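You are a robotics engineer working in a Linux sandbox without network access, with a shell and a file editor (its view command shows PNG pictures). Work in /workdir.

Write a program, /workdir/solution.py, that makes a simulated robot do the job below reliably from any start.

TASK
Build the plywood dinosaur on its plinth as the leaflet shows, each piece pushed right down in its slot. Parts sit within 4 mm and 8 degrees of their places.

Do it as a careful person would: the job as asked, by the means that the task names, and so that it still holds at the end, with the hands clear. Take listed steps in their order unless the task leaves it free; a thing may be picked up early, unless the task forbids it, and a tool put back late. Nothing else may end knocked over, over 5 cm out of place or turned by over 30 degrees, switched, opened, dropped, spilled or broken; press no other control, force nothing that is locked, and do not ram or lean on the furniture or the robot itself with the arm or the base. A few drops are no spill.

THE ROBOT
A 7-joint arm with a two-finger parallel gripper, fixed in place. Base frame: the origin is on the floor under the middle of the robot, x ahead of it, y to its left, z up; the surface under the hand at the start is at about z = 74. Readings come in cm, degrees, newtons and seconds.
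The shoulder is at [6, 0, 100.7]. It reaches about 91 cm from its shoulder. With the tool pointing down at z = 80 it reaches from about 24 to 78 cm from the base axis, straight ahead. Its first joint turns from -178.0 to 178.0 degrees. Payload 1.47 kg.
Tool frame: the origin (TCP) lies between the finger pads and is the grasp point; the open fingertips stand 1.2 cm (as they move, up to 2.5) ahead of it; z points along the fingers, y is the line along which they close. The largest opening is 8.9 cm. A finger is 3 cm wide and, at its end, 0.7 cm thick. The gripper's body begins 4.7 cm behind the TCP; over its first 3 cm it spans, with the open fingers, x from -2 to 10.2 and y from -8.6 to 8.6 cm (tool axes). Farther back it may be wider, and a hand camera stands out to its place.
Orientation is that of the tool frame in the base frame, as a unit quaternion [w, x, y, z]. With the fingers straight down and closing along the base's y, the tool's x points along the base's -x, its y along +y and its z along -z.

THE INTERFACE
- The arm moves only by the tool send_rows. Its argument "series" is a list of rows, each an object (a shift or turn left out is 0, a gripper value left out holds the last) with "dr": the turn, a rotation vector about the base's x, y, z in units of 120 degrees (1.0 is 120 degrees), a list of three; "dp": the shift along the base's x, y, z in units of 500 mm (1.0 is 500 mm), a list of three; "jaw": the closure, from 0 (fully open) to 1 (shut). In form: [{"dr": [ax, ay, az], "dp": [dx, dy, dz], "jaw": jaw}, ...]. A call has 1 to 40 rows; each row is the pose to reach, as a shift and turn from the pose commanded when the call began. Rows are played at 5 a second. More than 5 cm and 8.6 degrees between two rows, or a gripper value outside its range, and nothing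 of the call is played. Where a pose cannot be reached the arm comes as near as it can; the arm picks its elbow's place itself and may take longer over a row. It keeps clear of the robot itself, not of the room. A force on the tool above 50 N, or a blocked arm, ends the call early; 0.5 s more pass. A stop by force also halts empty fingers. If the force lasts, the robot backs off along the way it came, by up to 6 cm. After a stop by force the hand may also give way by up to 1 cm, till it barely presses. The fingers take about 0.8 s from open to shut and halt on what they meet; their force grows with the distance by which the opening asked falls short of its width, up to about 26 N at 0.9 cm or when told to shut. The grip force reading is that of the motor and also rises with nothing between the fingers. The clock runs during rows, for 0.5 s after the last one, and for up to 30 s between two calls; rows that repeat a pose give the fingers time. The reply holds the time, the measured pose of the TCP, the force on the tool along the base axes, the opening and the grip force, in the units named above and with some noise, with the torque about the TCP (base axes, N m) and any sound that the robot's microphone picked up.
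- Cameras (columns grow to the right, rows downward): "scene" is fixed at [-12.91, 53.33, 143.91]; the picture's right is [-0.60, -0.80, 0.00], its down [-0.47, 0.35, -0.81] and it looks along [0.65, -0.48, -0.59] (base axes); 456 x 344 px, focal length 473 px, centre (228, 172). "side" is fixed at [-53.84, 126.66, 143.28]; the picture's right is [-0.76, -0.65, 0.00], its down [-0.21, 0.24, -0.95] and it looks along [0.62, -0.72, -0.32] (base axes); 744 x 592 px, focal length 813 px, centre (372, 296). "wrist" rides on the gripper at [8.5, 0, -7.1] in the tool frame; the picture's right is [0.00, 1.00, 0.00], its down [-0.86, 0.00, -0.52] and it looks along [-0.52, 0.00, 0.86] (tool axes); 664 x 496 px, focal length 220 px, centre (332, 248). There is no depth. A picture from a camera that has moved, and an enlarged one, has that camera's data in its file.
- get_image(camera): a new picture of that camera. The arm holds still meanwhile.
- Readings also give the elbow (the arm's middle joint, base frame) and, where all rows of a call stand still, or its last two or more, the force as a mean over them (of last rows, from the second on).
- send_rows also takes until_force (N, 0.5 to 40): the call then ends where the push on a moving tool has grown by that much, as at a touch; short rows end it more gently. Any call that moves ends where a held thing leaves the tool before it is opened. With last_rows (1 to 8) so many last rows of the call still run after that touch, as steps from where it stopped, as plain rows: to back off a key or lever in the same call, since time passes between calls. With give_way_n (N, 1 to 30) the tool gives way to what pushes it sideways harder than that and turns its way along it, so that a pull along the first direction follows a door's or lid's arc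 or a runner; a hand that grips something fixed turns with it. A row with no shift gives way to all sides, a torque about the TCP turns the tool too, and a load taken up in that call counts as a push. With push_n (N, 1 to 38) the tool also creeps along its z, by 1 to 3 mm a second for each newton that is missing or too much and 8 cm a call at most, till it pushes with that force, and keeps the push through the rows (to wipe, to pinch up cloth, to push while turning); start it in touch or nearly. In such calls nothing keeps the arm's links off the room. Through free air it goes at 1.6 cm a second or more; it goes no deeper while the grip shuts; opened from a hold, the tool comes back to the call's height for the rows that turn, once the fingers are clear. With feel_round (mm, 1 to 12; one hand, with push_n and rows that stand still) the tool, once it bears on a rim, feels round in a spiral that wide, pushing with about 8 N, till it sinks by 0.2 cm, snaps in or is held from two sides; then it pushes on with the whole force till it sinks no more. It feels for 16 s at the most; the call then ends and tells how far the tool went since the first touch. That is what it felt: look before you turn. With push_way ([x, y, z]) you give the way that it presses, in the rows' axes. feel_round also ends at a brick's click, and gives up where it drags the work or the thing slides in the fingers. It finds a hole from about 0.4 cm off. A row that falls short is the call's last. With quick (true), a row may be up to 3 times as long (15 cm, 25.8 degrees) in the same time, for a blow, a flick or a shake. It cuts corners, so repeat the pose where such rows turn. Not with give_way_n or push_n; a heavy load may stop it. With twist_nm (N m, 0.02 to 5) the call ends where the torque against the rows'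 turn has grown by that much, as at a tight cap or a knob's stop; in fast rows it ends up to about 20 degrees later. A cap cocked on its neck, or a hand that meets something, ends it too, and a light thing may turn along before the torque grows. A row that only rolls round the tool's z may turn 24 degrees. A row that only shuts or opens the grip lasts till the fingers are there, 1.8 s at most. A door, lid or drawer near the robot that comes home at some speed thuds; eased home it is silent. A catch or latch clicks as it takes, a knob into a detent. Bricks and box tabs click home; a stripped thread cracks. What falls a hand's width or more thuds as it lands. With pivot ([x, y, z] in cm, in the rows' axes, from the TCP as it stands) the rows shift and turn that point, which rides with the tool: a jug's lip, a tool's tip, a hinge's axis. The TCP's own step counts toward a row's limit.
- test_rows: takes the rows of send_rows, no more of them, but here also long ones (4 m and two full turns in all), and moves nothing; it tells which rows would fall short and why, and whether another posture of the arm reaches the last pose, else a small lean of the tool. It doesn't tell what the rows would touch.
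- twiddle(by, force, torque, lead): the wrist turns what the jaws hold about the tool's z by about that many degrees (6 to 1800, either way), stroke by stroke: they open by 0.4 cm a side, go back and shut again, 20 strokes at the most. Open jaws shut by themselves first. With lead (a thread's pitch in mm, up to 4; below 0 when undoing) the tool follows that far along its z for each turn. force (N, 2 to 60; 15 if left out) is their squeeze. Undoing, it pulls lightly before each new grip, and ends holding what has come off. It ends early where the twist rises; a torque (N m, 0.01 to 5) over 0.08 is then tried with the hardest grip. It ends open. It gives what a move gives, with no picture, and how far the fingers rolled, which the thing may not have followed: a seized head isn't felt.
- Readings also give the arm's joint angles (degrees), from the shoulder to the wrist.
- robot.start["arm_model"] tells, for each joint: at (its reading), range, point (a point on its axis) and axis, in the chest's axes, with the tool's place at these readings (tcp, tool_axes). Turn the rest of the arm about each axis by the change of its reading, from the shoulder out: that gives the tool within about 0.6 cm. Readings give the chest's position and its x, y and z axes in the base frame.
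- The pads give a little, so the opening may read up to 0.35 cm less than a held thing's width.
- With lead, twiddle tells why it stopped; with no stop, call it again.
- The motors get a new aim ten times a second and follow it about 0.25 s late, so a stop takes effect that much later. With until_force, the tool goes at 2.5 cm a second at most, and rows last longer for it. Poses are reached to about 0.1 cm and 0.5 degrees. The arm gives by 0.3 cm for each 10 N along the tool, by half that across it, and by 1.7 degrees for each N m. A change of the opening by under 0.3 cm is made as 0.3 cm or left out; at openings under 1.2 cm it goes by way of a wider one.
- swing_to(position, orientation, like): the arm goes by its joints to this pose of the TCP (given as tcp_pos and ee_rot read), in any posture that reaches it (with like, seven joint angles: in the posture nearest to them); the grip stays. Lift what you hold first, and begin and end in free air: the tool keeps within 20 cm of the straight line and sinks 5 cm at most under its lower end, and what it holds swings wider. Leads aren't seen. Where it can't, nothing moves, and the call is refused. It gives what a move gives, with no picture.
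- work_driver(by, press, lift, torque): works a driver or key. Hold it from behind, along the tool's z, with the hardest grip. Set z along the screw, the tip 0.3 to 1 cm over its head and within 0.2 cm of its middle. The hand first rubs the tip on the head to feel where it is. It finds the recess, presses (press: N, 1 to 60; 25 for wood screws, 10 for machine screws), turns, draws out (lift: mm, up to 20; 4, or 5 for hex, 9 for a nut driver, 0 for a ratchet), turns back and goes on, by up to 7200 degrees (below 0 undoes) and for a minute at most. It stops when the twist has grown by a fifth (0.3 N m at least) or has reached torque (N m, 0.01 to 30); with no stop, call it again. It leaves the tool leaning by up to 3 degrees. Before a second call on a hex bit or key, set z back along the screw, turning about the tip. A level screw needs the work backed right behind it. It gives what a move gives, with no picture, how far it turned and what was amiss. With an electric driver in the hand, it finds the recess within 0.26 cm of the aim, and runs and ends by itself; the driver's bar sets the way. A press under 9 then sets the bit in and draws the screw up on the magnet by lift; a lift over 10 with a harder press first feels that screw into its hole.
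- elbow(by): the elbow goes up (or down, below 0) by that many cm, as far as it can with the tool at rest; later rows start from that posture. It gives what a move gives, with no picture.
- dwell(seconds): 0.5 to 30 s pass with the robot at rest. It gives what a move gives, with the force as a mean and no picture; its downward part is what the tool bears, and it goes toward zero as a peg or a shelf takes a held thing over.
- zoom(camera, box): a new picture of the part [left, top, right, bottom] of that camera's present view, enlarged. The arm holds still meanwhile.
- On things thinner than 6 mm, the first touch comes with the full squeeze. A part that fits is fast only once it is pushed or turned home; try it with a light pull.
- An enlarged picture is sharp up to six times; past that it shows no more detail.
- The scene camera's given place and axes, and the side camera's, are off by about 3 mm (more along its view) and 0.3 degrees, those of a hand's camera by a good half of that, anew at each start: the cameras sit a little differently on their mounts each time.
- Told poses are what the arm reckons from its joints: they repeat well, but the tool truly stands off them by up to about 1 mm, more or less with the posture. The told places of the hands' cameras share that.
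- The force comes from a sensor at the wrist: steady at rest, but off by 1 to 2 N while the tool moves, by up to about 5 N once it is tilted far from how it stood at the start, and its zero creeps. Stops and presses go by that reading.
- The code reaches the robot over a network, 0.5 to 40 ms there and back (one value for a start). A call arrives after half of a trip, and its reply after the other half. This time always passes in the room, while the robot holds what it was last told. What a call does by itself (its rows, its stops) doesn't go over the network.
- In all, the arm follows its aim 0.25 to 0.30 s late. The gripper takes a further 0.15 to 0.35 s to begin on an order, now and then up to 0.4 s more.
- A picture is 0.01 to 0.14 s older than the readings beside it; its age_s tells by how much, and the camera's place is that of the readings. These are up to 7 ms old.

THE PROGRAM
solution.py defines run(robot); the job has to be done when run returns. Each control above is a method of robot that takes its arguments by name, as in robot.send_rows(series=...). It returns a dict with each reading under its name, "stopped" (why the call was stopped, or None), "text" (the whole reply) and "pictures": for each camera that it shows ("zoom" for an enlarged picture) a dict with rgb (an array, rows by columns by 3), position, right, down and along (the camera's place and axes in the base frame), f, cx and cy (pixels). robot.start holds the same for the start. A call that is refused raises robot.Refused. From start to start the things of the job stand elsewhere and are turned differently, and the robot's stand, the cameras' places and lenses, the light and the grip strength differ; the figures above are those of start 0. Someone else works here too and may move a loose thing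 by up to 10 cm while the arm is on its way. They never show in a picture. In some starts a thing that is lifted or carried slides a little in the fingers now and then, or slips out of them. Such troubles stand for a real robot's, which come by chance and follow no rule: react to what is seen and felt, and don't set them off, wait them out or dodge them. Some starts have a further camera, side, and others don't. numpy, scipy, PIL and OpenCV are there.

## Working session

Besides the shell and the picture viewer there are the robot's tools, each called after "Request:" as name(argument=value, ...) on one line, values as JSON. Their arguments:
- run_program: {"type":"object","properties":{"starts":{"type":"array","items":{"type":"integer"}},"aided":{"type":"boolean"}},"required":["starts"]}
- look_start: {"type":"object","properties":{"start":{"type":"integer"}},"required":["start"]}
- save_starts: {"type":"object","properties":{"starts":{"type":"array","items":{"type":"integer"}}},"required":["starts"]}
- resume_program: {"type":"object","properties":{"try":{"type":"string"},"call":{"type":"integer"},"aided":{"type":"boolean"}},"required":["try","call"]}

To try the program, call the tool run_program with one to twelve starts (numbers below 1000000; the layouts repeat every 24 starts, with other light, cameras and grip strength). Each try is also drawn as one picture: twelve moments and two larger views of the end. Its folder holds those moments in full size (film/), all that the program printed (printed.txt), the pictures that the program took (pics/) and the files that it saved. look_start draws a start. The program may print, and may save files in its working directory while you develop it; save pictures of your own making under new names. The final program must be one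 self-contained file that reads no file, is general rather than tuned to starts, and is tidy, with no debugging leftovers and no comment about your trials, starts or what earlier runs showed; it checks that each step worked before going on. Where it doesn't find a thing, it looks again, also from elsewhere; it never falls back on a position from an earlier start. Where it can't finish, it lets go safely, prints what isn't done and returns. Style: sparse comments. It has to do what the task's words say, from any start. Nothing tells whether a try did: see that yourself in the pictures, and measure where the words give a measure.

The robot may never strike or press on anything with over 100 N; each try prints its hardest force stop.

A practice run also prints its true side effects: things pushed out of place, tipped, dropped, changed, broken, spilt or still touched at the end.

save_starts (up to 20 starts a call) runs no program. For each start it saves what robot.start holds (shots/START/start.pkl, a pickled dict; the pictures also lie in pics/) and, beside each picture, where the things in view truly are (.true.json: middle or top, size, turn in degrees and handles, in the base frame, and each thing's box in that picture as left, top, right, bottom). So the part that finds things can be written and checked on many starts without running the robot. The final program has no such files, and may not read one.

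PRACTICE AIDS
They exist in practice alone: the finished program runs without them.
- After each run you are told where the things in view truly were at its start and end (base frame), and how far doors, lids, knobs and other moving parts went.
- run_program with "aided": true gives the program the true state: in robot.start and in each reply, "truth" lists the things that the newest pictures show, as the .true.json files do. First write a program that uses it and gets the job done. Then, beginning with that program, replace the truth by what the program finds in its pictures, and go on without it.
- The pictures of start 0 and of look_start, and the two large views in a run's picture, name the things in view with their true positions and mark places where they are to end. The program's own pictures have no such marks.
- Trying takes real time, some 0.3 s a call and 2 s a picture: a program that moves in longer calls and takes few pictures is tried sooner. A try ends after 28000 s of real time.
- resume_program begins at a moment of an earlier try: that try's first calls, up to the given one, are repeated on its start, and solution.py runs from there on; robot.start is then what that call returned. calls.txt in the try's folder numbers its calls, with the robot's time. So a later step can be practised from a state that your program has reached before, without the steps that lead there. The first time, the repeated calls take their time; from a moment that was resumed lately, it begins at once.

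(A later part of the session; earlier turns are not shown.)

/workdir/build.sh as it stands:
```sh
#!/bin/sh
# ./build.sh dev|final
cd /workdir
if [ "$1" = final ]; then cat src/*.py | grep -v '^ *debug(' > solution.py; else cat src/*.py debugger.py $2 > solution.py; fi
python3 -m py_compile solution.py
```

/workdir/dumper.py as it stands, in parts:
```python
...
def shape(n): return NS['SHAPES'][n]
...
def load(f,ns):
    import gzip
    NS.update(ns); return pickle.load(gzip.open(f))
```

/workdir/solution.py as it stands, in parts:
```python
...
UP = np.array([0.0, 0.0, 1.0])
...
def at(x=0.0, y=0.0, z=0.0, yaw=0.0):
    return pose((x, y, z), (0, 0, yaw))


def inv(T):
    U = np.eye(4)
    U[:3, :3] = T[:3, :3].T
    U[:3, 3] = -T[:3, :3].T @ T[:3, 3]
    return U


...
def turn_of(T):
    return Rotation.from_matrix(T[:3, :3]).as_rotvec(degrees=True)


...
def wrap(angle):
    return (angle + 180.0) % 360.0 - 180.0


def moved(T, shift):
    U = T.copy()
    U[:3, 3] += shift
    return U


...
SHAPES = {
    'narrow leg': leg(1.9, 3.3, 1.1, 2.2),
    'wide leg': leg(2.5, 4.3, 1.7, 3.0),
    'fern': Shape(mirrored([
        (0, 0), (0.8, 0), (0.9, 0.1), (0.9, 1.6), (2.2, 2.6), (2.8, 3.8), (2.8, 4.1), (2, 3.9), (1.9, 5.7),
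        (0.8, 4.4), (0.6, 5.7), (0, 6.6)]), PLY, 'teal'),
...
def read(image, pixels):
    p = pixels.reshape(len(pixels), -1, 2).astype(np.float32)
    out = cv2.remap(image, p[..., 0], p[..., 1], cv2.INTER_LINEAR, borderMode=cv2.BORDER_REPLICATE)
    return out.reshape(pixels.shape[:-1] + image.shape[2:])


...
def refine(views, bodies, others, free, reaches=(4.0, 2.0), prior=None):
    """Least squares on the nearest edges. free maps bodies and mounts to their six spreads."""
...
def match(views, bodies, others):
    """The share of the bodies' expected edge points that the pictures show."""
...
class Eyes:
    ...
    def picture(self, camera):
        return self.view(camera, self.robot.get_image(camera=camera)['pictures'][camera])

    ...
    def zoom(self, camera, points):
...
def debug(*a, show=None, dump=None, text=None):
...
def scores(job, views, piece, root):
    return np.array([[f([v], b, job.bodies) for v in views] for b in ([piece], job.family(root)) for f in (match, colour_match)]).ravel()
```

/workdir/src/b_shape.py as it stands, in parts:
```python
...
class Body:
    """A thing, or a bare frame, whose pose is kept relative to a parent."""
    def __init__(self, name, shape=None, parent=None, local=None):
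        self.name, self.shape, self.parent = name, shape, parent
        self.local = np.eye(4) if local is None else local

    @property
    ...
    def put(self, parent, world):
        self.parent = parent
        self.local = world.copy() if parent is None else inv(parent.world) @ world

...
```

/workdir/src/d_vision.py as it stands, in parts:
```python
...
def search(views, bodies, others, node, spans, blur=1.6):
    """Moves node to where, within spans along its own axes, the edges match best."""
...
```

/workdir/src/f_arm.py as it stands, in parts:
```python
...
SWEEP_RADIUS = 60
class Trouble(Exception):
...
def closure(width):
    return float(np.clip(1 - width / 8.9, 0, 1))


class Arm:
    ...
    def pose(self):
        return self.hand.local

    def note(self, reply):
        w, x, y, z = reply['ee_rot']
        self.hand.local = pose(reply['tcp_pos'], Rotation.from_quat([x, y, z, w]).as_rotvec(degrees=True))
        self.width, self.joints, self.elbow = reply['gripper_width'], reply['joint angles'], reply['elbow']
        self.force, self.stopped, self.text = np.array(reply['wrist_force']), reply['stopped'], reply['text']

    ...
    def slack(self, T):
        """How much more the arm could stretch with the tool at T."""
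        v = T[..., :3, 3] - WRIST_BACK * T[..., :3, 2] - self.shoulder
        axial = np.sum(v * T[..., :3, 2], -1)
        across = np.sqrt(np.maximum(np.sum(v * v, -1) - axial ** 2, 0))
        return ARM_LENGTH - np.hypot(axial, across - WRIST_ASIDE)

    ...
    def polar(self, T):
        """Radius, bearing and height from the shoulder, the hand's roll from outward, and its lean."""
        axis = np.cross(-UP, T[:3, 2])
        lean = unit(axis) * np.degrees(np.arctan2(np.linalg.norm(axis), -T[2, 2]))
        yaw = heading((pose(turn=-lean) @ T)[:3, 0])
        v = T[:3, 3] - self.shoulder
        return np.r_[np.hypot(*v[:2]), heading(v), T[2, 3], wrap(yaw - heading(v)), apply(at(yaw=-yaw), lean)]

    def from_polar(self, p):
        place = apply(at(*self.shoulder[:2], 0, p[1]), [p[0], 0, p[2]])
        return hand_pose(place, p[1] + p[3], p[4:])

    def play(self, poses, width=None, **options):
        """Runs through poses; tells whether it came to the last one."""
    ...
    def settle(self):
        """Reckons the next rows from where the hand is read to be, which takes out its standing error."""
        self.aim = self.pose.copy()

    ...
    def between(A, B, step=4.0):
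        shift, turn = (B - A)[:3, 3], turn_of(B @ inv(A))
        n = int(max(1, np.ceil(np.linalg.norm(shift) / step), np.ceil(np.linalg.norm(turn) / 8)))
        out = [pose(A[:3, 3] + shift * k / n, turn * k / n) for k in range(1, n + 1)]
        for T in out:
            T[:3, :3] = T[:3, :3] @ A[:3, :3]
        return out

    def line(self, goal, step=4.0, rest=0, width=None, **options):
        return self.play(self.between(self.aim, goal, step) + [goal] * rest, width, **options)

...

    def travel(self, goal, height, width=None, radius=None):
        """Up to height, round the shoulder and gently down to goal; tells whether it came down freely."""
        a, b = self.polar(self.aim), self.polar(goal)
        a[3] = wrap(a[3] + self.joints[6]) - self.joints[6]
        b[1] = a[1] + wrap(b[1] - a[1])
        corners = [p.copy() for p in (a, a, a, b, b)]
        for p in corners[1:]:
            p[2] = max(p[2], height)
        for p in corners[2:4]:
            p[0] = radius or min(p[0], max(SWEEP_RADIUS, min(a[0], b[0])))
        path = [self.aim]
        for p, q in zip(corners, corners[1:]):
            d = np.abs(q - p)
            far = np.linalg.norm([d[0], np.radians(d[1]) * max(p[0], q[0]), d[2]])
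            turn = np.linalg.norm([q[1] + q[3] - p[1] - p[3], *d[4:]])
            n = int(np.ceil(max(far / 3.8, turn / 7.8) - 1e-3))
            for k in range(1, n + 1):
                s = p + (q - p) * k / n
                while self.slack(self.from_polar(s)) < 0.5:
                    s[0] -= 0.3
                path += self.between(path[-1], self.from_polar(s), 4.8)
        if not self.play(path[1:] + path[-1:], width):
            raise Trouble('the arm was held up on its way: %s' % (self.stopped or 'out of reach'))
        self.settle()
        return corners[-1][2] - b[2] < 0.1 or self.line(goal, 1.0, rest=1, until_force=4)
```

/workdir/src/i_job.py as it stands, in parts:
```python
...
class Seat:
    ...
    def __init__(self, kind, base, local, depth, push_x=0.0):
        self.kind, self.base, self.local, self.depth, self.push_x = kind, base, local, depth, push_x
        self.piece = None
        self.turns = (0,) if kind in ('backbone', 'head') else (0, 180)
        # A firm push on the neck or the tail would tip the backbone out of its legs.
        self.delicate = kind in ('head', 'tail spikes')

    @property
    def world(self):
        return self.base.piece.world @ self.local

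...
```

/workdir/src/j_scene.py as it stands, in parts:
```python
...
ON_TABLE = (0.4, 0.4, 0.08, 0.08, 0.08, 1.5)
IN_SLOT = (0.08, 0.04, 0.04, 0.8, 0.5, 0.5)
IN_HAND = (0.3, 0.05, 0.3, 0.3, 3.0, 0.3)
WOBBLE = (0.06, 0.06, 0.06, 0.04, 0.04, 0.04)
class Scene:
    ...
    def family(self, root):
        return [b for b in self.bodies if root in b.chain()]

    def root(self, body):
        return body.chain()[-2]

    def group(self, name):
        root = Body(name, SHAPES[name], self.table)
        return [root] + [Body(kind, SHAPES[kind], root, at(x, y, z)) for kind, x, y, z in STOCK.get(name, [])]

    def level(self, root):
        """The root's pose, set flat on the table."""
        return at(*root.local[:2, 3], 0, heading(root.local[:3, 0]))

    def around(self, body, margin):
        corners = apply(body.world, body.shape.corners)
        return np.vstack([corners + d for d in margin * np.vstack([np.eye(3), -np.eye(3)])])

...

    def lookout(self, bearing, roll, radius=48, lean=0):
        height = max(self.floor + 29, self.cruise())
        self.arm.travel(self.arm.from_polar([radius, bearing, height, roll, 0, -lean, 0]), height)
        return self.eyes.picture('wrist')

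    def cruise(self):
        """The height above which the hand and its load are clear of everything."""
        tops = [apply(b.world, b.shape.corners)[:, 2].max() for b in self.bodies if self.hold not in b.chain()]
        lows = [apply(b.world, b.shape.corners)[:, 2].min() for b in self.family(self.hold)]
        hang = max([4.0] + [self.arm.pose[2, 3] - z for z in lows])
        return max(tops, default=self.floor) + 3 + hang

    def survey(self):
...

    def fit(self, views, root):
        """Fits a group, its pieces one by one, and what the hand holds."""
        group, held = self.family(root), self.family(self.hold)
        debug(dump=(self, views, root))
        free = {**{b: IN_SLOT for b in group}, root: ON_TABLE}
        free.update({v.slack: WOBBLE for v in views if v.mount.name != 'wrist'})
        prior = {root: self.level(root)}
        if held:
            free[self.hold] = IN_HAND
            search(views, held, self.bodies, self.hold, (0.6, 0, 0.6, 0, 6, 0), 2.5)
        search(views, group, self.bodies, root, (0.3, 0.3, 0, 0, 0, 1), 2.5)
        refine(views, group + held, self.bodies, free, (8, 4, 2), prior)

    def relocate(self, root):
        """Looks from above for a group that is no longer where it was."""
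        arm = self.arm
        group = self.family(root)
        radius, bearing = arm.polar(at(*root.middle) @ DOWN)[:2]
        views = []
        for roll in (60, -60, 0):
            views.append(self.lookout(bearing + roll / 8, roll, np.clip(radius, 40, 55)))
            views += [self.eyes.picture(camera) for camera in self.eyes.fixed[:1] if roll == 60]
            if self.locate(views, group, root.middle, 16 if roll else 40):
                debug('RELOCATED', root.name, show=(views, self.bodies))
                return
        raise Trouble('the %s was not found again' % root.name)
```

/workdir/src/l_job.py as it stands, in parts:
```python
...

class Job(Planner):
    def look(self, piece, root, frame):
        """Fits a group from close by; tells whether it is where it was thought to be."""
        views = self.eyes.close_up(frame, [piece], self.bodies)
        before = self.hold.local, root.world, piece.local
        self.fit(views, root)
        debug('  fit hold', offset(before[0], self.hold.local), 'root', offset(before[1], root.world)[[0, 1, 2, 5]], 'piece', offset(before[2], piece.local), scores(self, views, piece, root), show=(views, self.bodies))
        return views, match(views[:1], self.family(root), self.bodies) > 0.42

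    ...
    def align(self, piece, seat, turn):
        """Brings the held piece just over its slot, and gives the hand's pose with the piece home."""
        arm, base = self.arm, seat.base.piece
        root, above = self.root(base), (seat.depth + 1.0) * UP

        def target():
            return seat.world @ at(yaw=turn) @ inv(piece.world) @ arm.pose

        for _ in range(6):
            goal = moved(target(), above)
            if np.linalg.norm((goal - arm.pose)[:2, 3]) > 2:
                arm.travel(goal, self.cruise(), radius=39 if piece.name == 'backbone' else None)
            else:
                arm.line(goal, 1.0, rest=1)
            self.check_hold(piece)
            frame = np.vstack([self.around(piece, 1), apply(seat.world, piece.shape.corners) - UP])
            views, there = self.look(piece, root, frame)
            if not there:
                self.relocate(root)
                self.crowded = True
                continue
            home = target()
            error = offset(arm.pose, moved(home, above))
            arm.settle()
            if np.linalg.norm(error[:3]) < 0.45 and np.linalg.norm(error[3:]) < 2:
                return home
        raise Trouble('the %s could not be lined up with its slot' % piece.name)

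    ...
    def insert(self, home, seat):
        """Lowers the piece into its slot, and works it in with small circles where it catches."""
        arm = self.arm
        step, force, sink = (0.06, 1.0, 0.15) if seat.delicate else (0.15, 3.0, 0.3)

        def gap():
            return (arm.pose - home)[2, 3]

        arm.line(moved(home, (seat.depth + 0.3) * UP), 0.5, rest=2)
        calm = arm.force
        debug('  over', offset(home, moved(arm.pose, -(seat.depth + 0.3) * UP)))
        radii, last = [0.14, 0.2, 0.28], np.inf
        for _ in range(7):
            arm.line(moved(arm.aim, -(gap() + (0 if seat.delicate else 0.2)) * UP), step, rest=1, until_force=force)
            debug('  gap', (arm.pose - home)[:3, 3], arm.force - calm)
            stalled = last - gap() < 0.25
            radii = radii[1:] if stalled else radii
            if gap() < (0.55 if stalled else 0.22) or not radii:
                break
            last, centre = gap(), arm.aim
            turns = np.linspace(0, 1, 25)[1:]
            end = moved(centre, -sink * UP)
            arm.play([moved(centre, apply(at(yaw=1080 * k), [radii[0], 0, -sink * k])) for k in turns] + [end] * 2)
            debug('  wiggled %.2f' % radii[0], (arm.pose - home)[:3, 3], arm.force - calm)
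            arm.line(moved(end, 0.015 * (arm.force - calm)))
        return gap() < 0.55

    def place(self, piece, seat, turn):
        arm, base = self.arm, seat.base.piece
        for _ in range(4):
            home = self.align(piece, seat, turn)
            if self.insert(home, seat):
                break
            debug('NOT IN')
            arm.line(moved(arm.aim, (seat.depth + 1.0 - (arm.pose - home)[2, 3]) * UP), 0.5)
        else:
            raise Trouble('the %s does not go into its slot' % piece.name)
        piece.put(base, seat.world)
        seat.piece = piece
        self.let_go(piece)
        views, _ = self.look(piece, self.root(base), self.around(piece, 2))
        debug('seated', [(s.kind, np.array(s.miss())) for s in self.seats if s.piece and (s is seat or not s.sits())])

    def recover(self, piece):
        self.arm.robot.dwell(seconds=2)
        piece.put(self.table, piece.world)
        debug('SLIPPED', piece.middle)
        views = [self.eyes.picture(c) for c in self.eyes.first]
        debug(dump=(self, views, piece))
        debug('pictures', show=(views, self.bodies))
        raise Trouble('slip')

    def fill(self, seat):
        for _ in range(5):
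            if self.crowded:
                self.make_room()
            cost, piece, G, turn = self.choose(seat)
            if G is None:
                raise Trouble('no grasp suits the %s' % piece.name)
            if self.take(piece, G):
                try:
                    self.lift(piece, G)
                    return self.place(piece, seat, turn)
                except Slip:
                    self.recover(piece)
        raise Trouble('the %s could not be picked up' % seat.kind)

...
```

View /workdir/v/a.png

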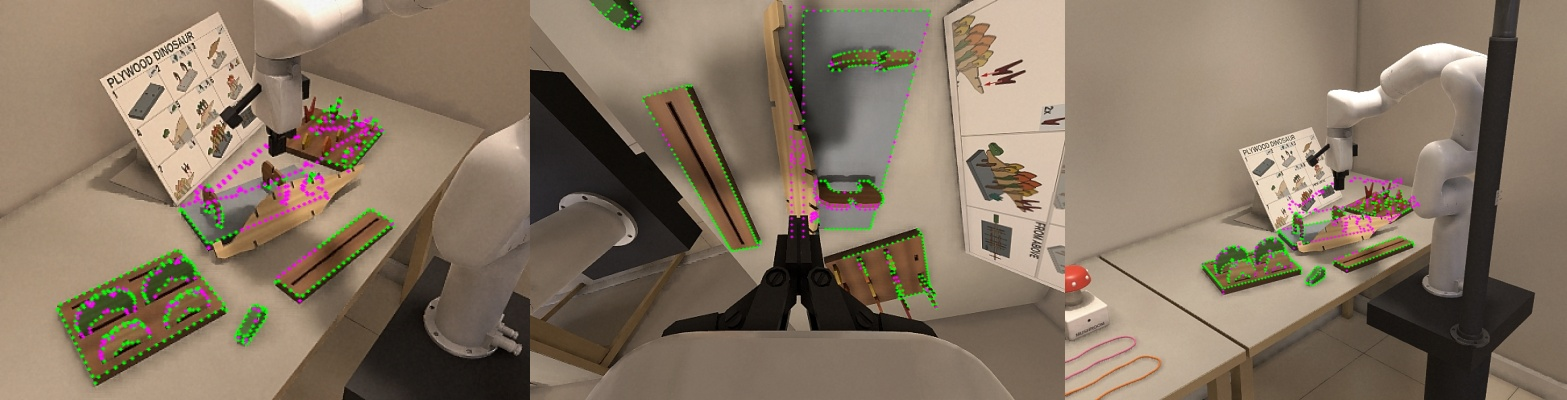

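```bash
cd /workdir && cat > t9.py <<'E'
import re,glob,sys,numpy as np
np.set_printoptions(precision=0,suppress=True,linewidth=200)
def rd(d):
    J=[];P=[];E=[]
    for l in open(d+'/texts.txt'):
        g=lambda k:eval(re.search(k+r': (\[[^\]]*\])',l).group(1))
        J.append(g('joint angles'));P.append(g('tcp_pos'));E.append(g('elbow'))
    return map(np.array,(J,P,E))
if __name__=='__main__':
  for d in sorted(glob.glob('runs/019*')+glob.glob('runs/017*')):
    try: J,P,E=rd(d)
    except: continue
    b=np.degrees(np.arctan2(P[:,1],P[:,0]-6))
    print(d[5:],'j1-b',np.array([(J[:,0]-b).min(),(J[:,0]-b).max()]),'min',J.min(0),'max',J.max(0),'elbow z',E[:,2].min())
  J,P,E=rd('runs/019_start6'); last=0
  for j,p,e in zip(J,P,E):
    if np.abs(j-last).max()>8: print(j,p,e); last=j
E
python3 t9.py; python3 -c "
import pickle;s=pickle.load(open('/workdir/shots/6/start.pkl','rb'));m=s['arm_model']
for k,v in m.items(): print(k,v)"
```

```text
017_start1 j1-b [-67.   1.] min [ -19.  -24.    5.   39.  -74.    8. -140.] max [ 76.  78.  78. 150.  18.  91. 134.] elbow z 103.9
017_start2 j1-b [-86.  -7.] min [-34. -34.   8.  35. -53.   8. -90.] max [ 66.  65.  99. 159.  23.  94. 123.] elbow z 108.8
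019_start10 j1-b [-57.  17.] min [ -33.  -23.  -17.   39.  -40.    8. -108.] max [ 82.  65.  59. 150.  21.  92.  90.] elbow z 108.48
019_start11 j1-b [-83.  -2.] min [-20. -24.   2.  21. -49.   8. -90.] max [ 76.  72.  93. 150.  14. 102.  96.] elbow z 107.19
019_start24 j1-b [-47.   8.] min [-57. -43.  -8.  76. -39.   8. -98.] max [ 36.  52.  56. 170.  11.  74.  90.] elbow z 116.09
019_start28 j1-b [-167.    1.] min [-121.  -58.    4.   21.  -64.   -4.  -90.] max [ 72.  84. 151. 153.  37.  96. 165.] elbow z 102.31
019_start29 j1-b [-169.   -5.] min [-157.  -73.    5.   35.  -48.    8.  -90.] max [ 73.  76. 152. 150.  54. 101. 107.] elbow z 105.09
019_start3 j1-b [-140.   -7.] min [-102.  -37.   15.   37.  -66.    9.  -92.] max [ 57.  71. 136. 150.  31.  97. 159.] elbow z 107.8
019_start31 j1-b [-52.   5.] min [-10. -23.  -6.  40. -41.   8. -92.] max [ 85.  64.  60. 151.  12.  92. 116.] elbow z 110.6
019_start6 j1-b [-156.  -25.] min [-175.  -70.   29.   63.   -0.   12.  -90.] max [  0.   0. 147. 148.  69.  94.  74.] elbow z 110.4
019_start8 j1-b [-107.  -17.] min [-57. -24.  22.  36. -78.  10. -90.] max [ 71.  80. 116. 149.  34.  96. 134.] elbow z 103.98
019_start9 j1-b [-50.  14.] min [ -56.  -34.  -17.   62.  -44.    8. -164.] max [ 38.  55.  60. 164.  11.  83. 120.] elbow z 115.01
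[  0.   0.  32. 106.  -0.  74. -90.] [ 47.  25. 103.] [ 11.   3. 130.]
[-26. -25.  29. 148.  41.  12. -31.] [ 54.  -0. 103.] [ -1.   6. 129.]
[-129.  -21.   86.  105.   22.   77.   74.] [ 47. -26. 103.] [ 16.   5. 128.]
[-113.  -13.  138.  115.   10.   56.  -73.] [51. 23. 91.] [ 13.   8. 128.]
[-117.  -24.  143.  120.   21.   43.  -81.] [51. 23. 81.] [ 16.  13. 126.]
[-111.  -18.  140.  129.   18.   39.  -78.] [47. 22. 81.] [ 14.  10. 127.]
[-125.  -32.  140.   92.   22.   65.  -83.] [60. 23. 91.] [ 20.  13. 124.]
[-126.  -38.  143.   97.   27.   54.  -86.] [60. 23. 82.] [ 21.  15. 121.]
[-113.  -14.  103.  117.   16.   61.  -12.] [54. -5. 94.] [ 14.   6. 129.]
[-127.  -25.  117.  123.   30.   49.  -21.] [54. -5. 84.] [ 18.   9. 126.]
[-122.  -41.  144.   76.   24.   70.  -72.] [59. 35. 91.] [ 21.  17. 120.]
[-123.  -47.  147.   81.   27.   60.  -75.] [59. 35. 82.] [ 22.  19. 118.]
[-108.  -18.  113.  111.   19.   63.    3.] [55. 10. 94.] [ 14.   9. 128.]
[-116.  -28.  123.  118.   31.   51.   -4.] [55. 10. 84.] [ 17.  13. 125.]
[-175.  -70.   96.   63.   69.   94.   46.] [ 62. -34.  91.] [ 34.  -3. 110.]
at [-53.3, -8.18, -1.1, 115.24, -0.16, 72.98, 125.65]
range [[-175.0, 175.0], [-116.0, 118.0], [-175.0, 175.0], [-3.0, 181.0], [-175.0, 175.0], [-95.0, 178.0], [-175.0, 175.0]]
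point [[6.0, 0.0, 0.0], [6.0, 0.0, 0.0], [3.51, 3.34, 29.0], [6.53, -0.88, 29.75], [26.93, -29.34, 27.11], [26.93, -29.34, 27.11], [31.36, -35.51, 17.4]]
axis [[0.0, 0.0, 1.0], [0.8018, 0.5976, 0.0], [-0.0851, 0.1141, 0.9898], [0.8129, 0.5823, 0.0027], [0.5574, -0.7767, -0.2934], [0.8125, 0.583, 0.0001], [-0.0003, 0.0006, -1.0]]
slides [False, False, False, False, False, False, False]
tcp [31.35, -35.5, 2.42]
tool_axes [[-1.0, -0.0002, 0.0003], [-0.0002, 1.0, 0.0006], [-0.0003, 0.0006, -1.0]]
```

```bash
cd /workdir && python3 - <<'E'
s=open('src/f_arm.py').read()
a=s.index("    def travel(self")
s=s[:a]+'''    def strayed(self):
        return max(abs(self.joints[2]), abs(wrap(self.joints[0] - self.polar(self.pose)[1]))) > 70

    def unwind(self, height):
        """Rises and takes the plain posture, elbow up, so that no joint runs into its end."""
        radius, bearing, z, roll = self.polar(self.aim)[:4]
        goal = self.from_polar([np.clip(radius, 40, 52), bearing, max(z, height + 5), np.clip(roll, -150, 150), 0, 0, 0])
        self.play(self.route(goal, height + 5))
        x, y, z, w = Rotation.from_matrix(goal[:3, :3]).as_quat()
        like = [bearing, 10, 0, 105, 0, 75, -self.polar(goal)[3]]
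        debug('UNWIND', self.joints)
        try:
            self.note(self.robot.swing_to(position=goal[:3, 3].tolist(), orientation=[w, x, y, z], like=like))
        except self.robot.Refused as refusal:
            debug('REFUSED', refusal)
            pass
        debug('UNWOUND', self.joints, text=self.text)
        self.settle()

    def route(self, goal, height, radius=None):
        """Poses that lead up to height and round the shoulder to above the goal."""
        a, b = self.polar(self.aim), self.polar(goal)
        a[3] = wrap(a[3] + self.joints[6]) - self.joints[6]
        b[1] = a[1] + wrap(b[1] - a[1])
        corners = [p.copy() for p in (a, a, a, b, b)]
        for p in corners[1:]:
            p[2] = max(p[2], height)
        for p in corners[2:4]:
            p[0] = radius or min(p[0], max(SWEEP_RADIUS, min(a[0], b[0])))
        path = [self.aim]
        for p, q in zip(corners, corners[1:]):
            d = np.abs(q - p)
            far = np.linalg.norm([d[0], np.radians(d[1]) * max(p[0], q[0]), d[2]])
            turn = np.linalg.norm([q[1] + q[3] - p[1] - p[3], *d[4:]])
            n = int(np.ceil(max(far / 3.8, turn / 7.8) - 1e-3))
            for k in range(1, n + 1):
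                s = p + (q - p) * k / n
                while self.slack(self.from_polar(s)) < 0.5:
                    s[0] -= 0.3
                path += self.between(path[-1], self.from_polar(s), 4.8)
        return path[1:] + path[-1:]

    def travel(self, goal, height, width=None, radius=None, touch=4.0):
        """Over everything and gently down to goal; tells whether it came down freely."""
        if width and self.strayed():
            self.unwind(height)
        if not self.play(self.route(goal, height, radius), width):
            if not self.stopped:
                self.unwind(height)
            if self.stopped or not self.play(self.route(goal, height, radius), width):
                raise Trouble('the arm was held up on its way (%s)' % (self.stopped or 'out of reach'))
        self.settle()
        return (self.aim - goal)[2, 3] < 0.2 or self.line(goal, 1.0, rest=1, until_force=touch)
'''
open('src/f_arm.py','w').write(s)

s=open('src/b_shape.py').read()
s=s.replace('''        self.local = np.eye(4) if local is None else local
''','''        self.local = self.rest = np.eye(4) if local is None else local
''').replace("        self.local = world.copy() if parent is None else inv(parent.world) @ world","        self.local = self.rest = inv(parent.world) @ world")
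open('src/b_shape.py','w').write(s)

s=open('src/j_scene.py').read()
a=s.index("    def fit(self"); b=s.index("    def relocate(")
s=s[:a]+'''    def fit_either(self, views, node, near, far, spreads):
        """Fits node within the near spans, or within the far ones where that matches clearly better."""
        group, start, fits = self.family(node), node.local, []
        for spans, blur in ((near, 2.5), (far, 4.0)):
            node.local = start
            search(views, group, self.bodies, node, spans, blur)
            refine(views, group, self.bodies, {node: spreads}, (3 * blur, 4, 2))
            fits.append((match(views, group, self.bodies) - 0.1 * len(fits), node.local))
            if fits[0][0] > 0.75:
                break
        debug('  either', [round(f[0], 2) for f in fits])
        node.local = max(fits, key=lambda f: f[0])[1]

    def fit(self, views, root):
        """Fits a group, its pieces one by one, and what the hand holds."""
        group, held = self.family(root), self.family(self.hold)
        debug(dump=(self, views, root))
        free = {**{b: IN_SLOT for b in group}, root: ON_TABLE}
        free.update({v.slack: WOBBLE for v in views if v.mount.name != 'wrist'})
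        prior = {**{b: b.rest for b in group}, root: self.level(root)}
        if held:
            free[self.hold] = IN_HAND
            self.fit_either(views, self.hold, (0.5, 0, 0.5, 0, 5, 0), (1.5, 0, 1.8, 0, 14, 0), IN_HAND)
        search(views, group, self.bodies, root, (0.3, 0.3, 0, 0, 0, 1), 2.5)
        refine(views, group + held, self.bodies, free, (8, 4, 2), prior)

'''+s[b:]
s=s.replace("self.arm.travel(self.arm.from_polar([radius, bearing, height, roll, 0, -lean, 0]), height)\n        return self.eyes.picture('wrist')",
"width = None if self.family(self.hold) else 2.6\n        self.arm.travel(self.arm.from_polar([radius, bearing, height, roll, 0, -lean, 0]), height, width)\n        return self.eyes.picture('wrist') if frame is None else self.eyes.zoom('wrist', frame)").replace("radius=48, lean=0):","radius=48, lean=0, frame=None):")
open('src/j_scene.py','w').write(s)

s=open('src/l_job.py').read()
s=s.replace("root, above = self.root(base), (seat.depth + 1.0) * UP","root, above = self.root(base), (seat.depth + HOVER) * UP")
s=s.replace("radius=39 if piece.name == 'backbone' else None)","radius=39 if piece.name == 'backbone' else None, touch=seat.touch + 1)")
s=s.replace("class Job(Planner):","HOVER = 1.6\n\n\nclass Job(Planner):")
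s=s.replace("""        step, force, sink = (0.06, 1.0, 0.15) if seat.delicate else (0.15, 3.0, 0.3)
""","""        step, sink = (0.06, 0.15) if seat.delicate else (0.15, 0.3)
""").replace("until_force=force)","until_force=seat.touch)")
s=s.replace("""        arm.line(moved(home, (seat.depth + 0.3) * UP), 0.5, rest=2)
        calm = arm.force
""","""        calm = arm.force
        if not arm.line(moved(home, (seat.depth + 0.3) * UP), 0.3, rest=2, until_force=seat.touch + 1):
            return False
""")
s=s.replace("(seat.depth + 1.0 - (arm.pose","(seat.depth + HOVER - (arm.pose")
s=s.replace("""        views, _ = self.look(piece, self.root(base), self.around(piece, 2))
""","""        views, _ = self.look(piece, self.root(base), self.around(piece, 2))
        for s in (seat.base, seat)[seat.base.base is None:]:
            s.piece.local = s.local
            self.fit_either(views, s.piece, s.play, (0.2, 0, 1.3, 0, 5, 0), IN_SLOT)
        debug('  check', scores(self, views, piece, self.root(base)), show=(views, self.bodies))
""")
a=s.index("    def recover("); b=s.index("    def fill(")
s=s[:a]+'''    def recover(self, piece):
        self.arm.robot.dwell(seconds=1.5)
        self.bodies.remove(piece)
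        centre = self.arm.pose[:3, 3] * [1, 1, 0] + self.floor * UP
        debug('SLIPPED', piece.name, centre)
        radius, bearing = self.arm.polar(self.arm.pose)[:2]
        frame = centre + (14 + np.ptp(piece.shape.corners[:, 0]) / 2) * np.array([[1, 0, 0], [-1, 0, 0], [0, 1, 0], [0, -1, 0]])
        radius = np.clip(radius, 44, 56)
        views = [self.lookout(bearing + 8, 80, radius - 7, frame=frame)]
        views += [self.eyes.zoom('scene', frame)]
        views += [self.lookout(bearing, 0, radius, frame=frame), self.lookout(bearing - 8, -80, radius - 7, frame=frame)]
        debug(dump=(self, views, piece, centre))
        debug('FALLEN', show=(views, self.bodies))

'''+s[b:]
s=s.replace("                    self.recover(piece)","                    return self.recover(piece)")
open('src/l_job.py','w').write(s)

s=open('src/i_job.py').read()
s=s.replace("""        self.delicate = kind in ('head', 'tail spikes')
""","""        self.delicate = kind in ('head', 'tail spikes')
        self.touch = 1.0 if self.delicate else 3.0
        self.play = (0, 0, 0, 1, 0.3, 0.3) if kind == 'backbone' else (0, 0, 0, 2.5, 2.5, 2.5)
""")
open('src/i_job.py','w').write(s)
E
cat > dropper.py <<'E'


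# ---- dev only: drop pieces on purpose to collect pictures
import re as _re
_START = int(_re.search(r'start(\d+)', _os.getcwd()).group(1)) if 'start' in _os.getcwd() else 0
_rng = np.random.default_rng(_START)
def _drop_on_way(job, seat, turn, piece):
    arm = job.arm
    goal = moved(seat.world @ at(yaw=turn) @ inv(piece.world) @ arm.pose, (seat.depth + HOVER) * UP)
    path = arm.route(goal, job.cruise(), 39 if piece.name == 'backbone' else None)
    k = int(_rng.integers(1, len(path))); path = path[:k + 4]
    rows = [{'dp': ((T - arm.aim)[:3, 3] / 50).tolist(), 'dr': (turn_of(T @ inv(arm.aim)) / 120).tolist()} for T in path]
    rows[max(k - 2, 0)]['jaw'] = closure(piece.shape.thick + .8)
    arm.note(arm.robot.send_rows(series=rows)); arm.settle()
    debug('DROP at row', k, 'of', len(path))
    raise Slip
E
cat > main_data.py <<'E'
def _build(self):
    self.survey(); self.crowded = True
    plan = {0: (0, [0, 2, 3, 4, 5, 6, 9, 11, 17]), 1: (1, [1, 3, 4, 6, 9, 11, 17]), 2: (3, [3, 4, 5, 6, 9, 11]), 3: (5, [5, 6, 9, 11, 17]), 4: (9, [9, 11, 17])}[_START // 24 % 5]
    for n, seat in enumerate(self.seats):
        debug('=====', seat.kind)
        if n < plan[0]:
            self.fill(seat); continue
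        if n in plan[1]:
            place = self.place
            self.place = lambda piece, seat, turn: _drop_on_way(self, seat, turn, piece)
            try: self.fill(seat)
            except Trouble as t: debug('TROUBLE', t)
            self.place = place
        seat.piece = Body('ghost', SHAPES[seat.kind], seat.base.piece, seat.local)
Job.build = _build
E
cat dropper.py main_data.py > v/m.py; sh build.sh dev v/m.py; python3 -m pyflakes solution.py 2>&1 | head
```

```text
python3.13: No module named pyflakes
```

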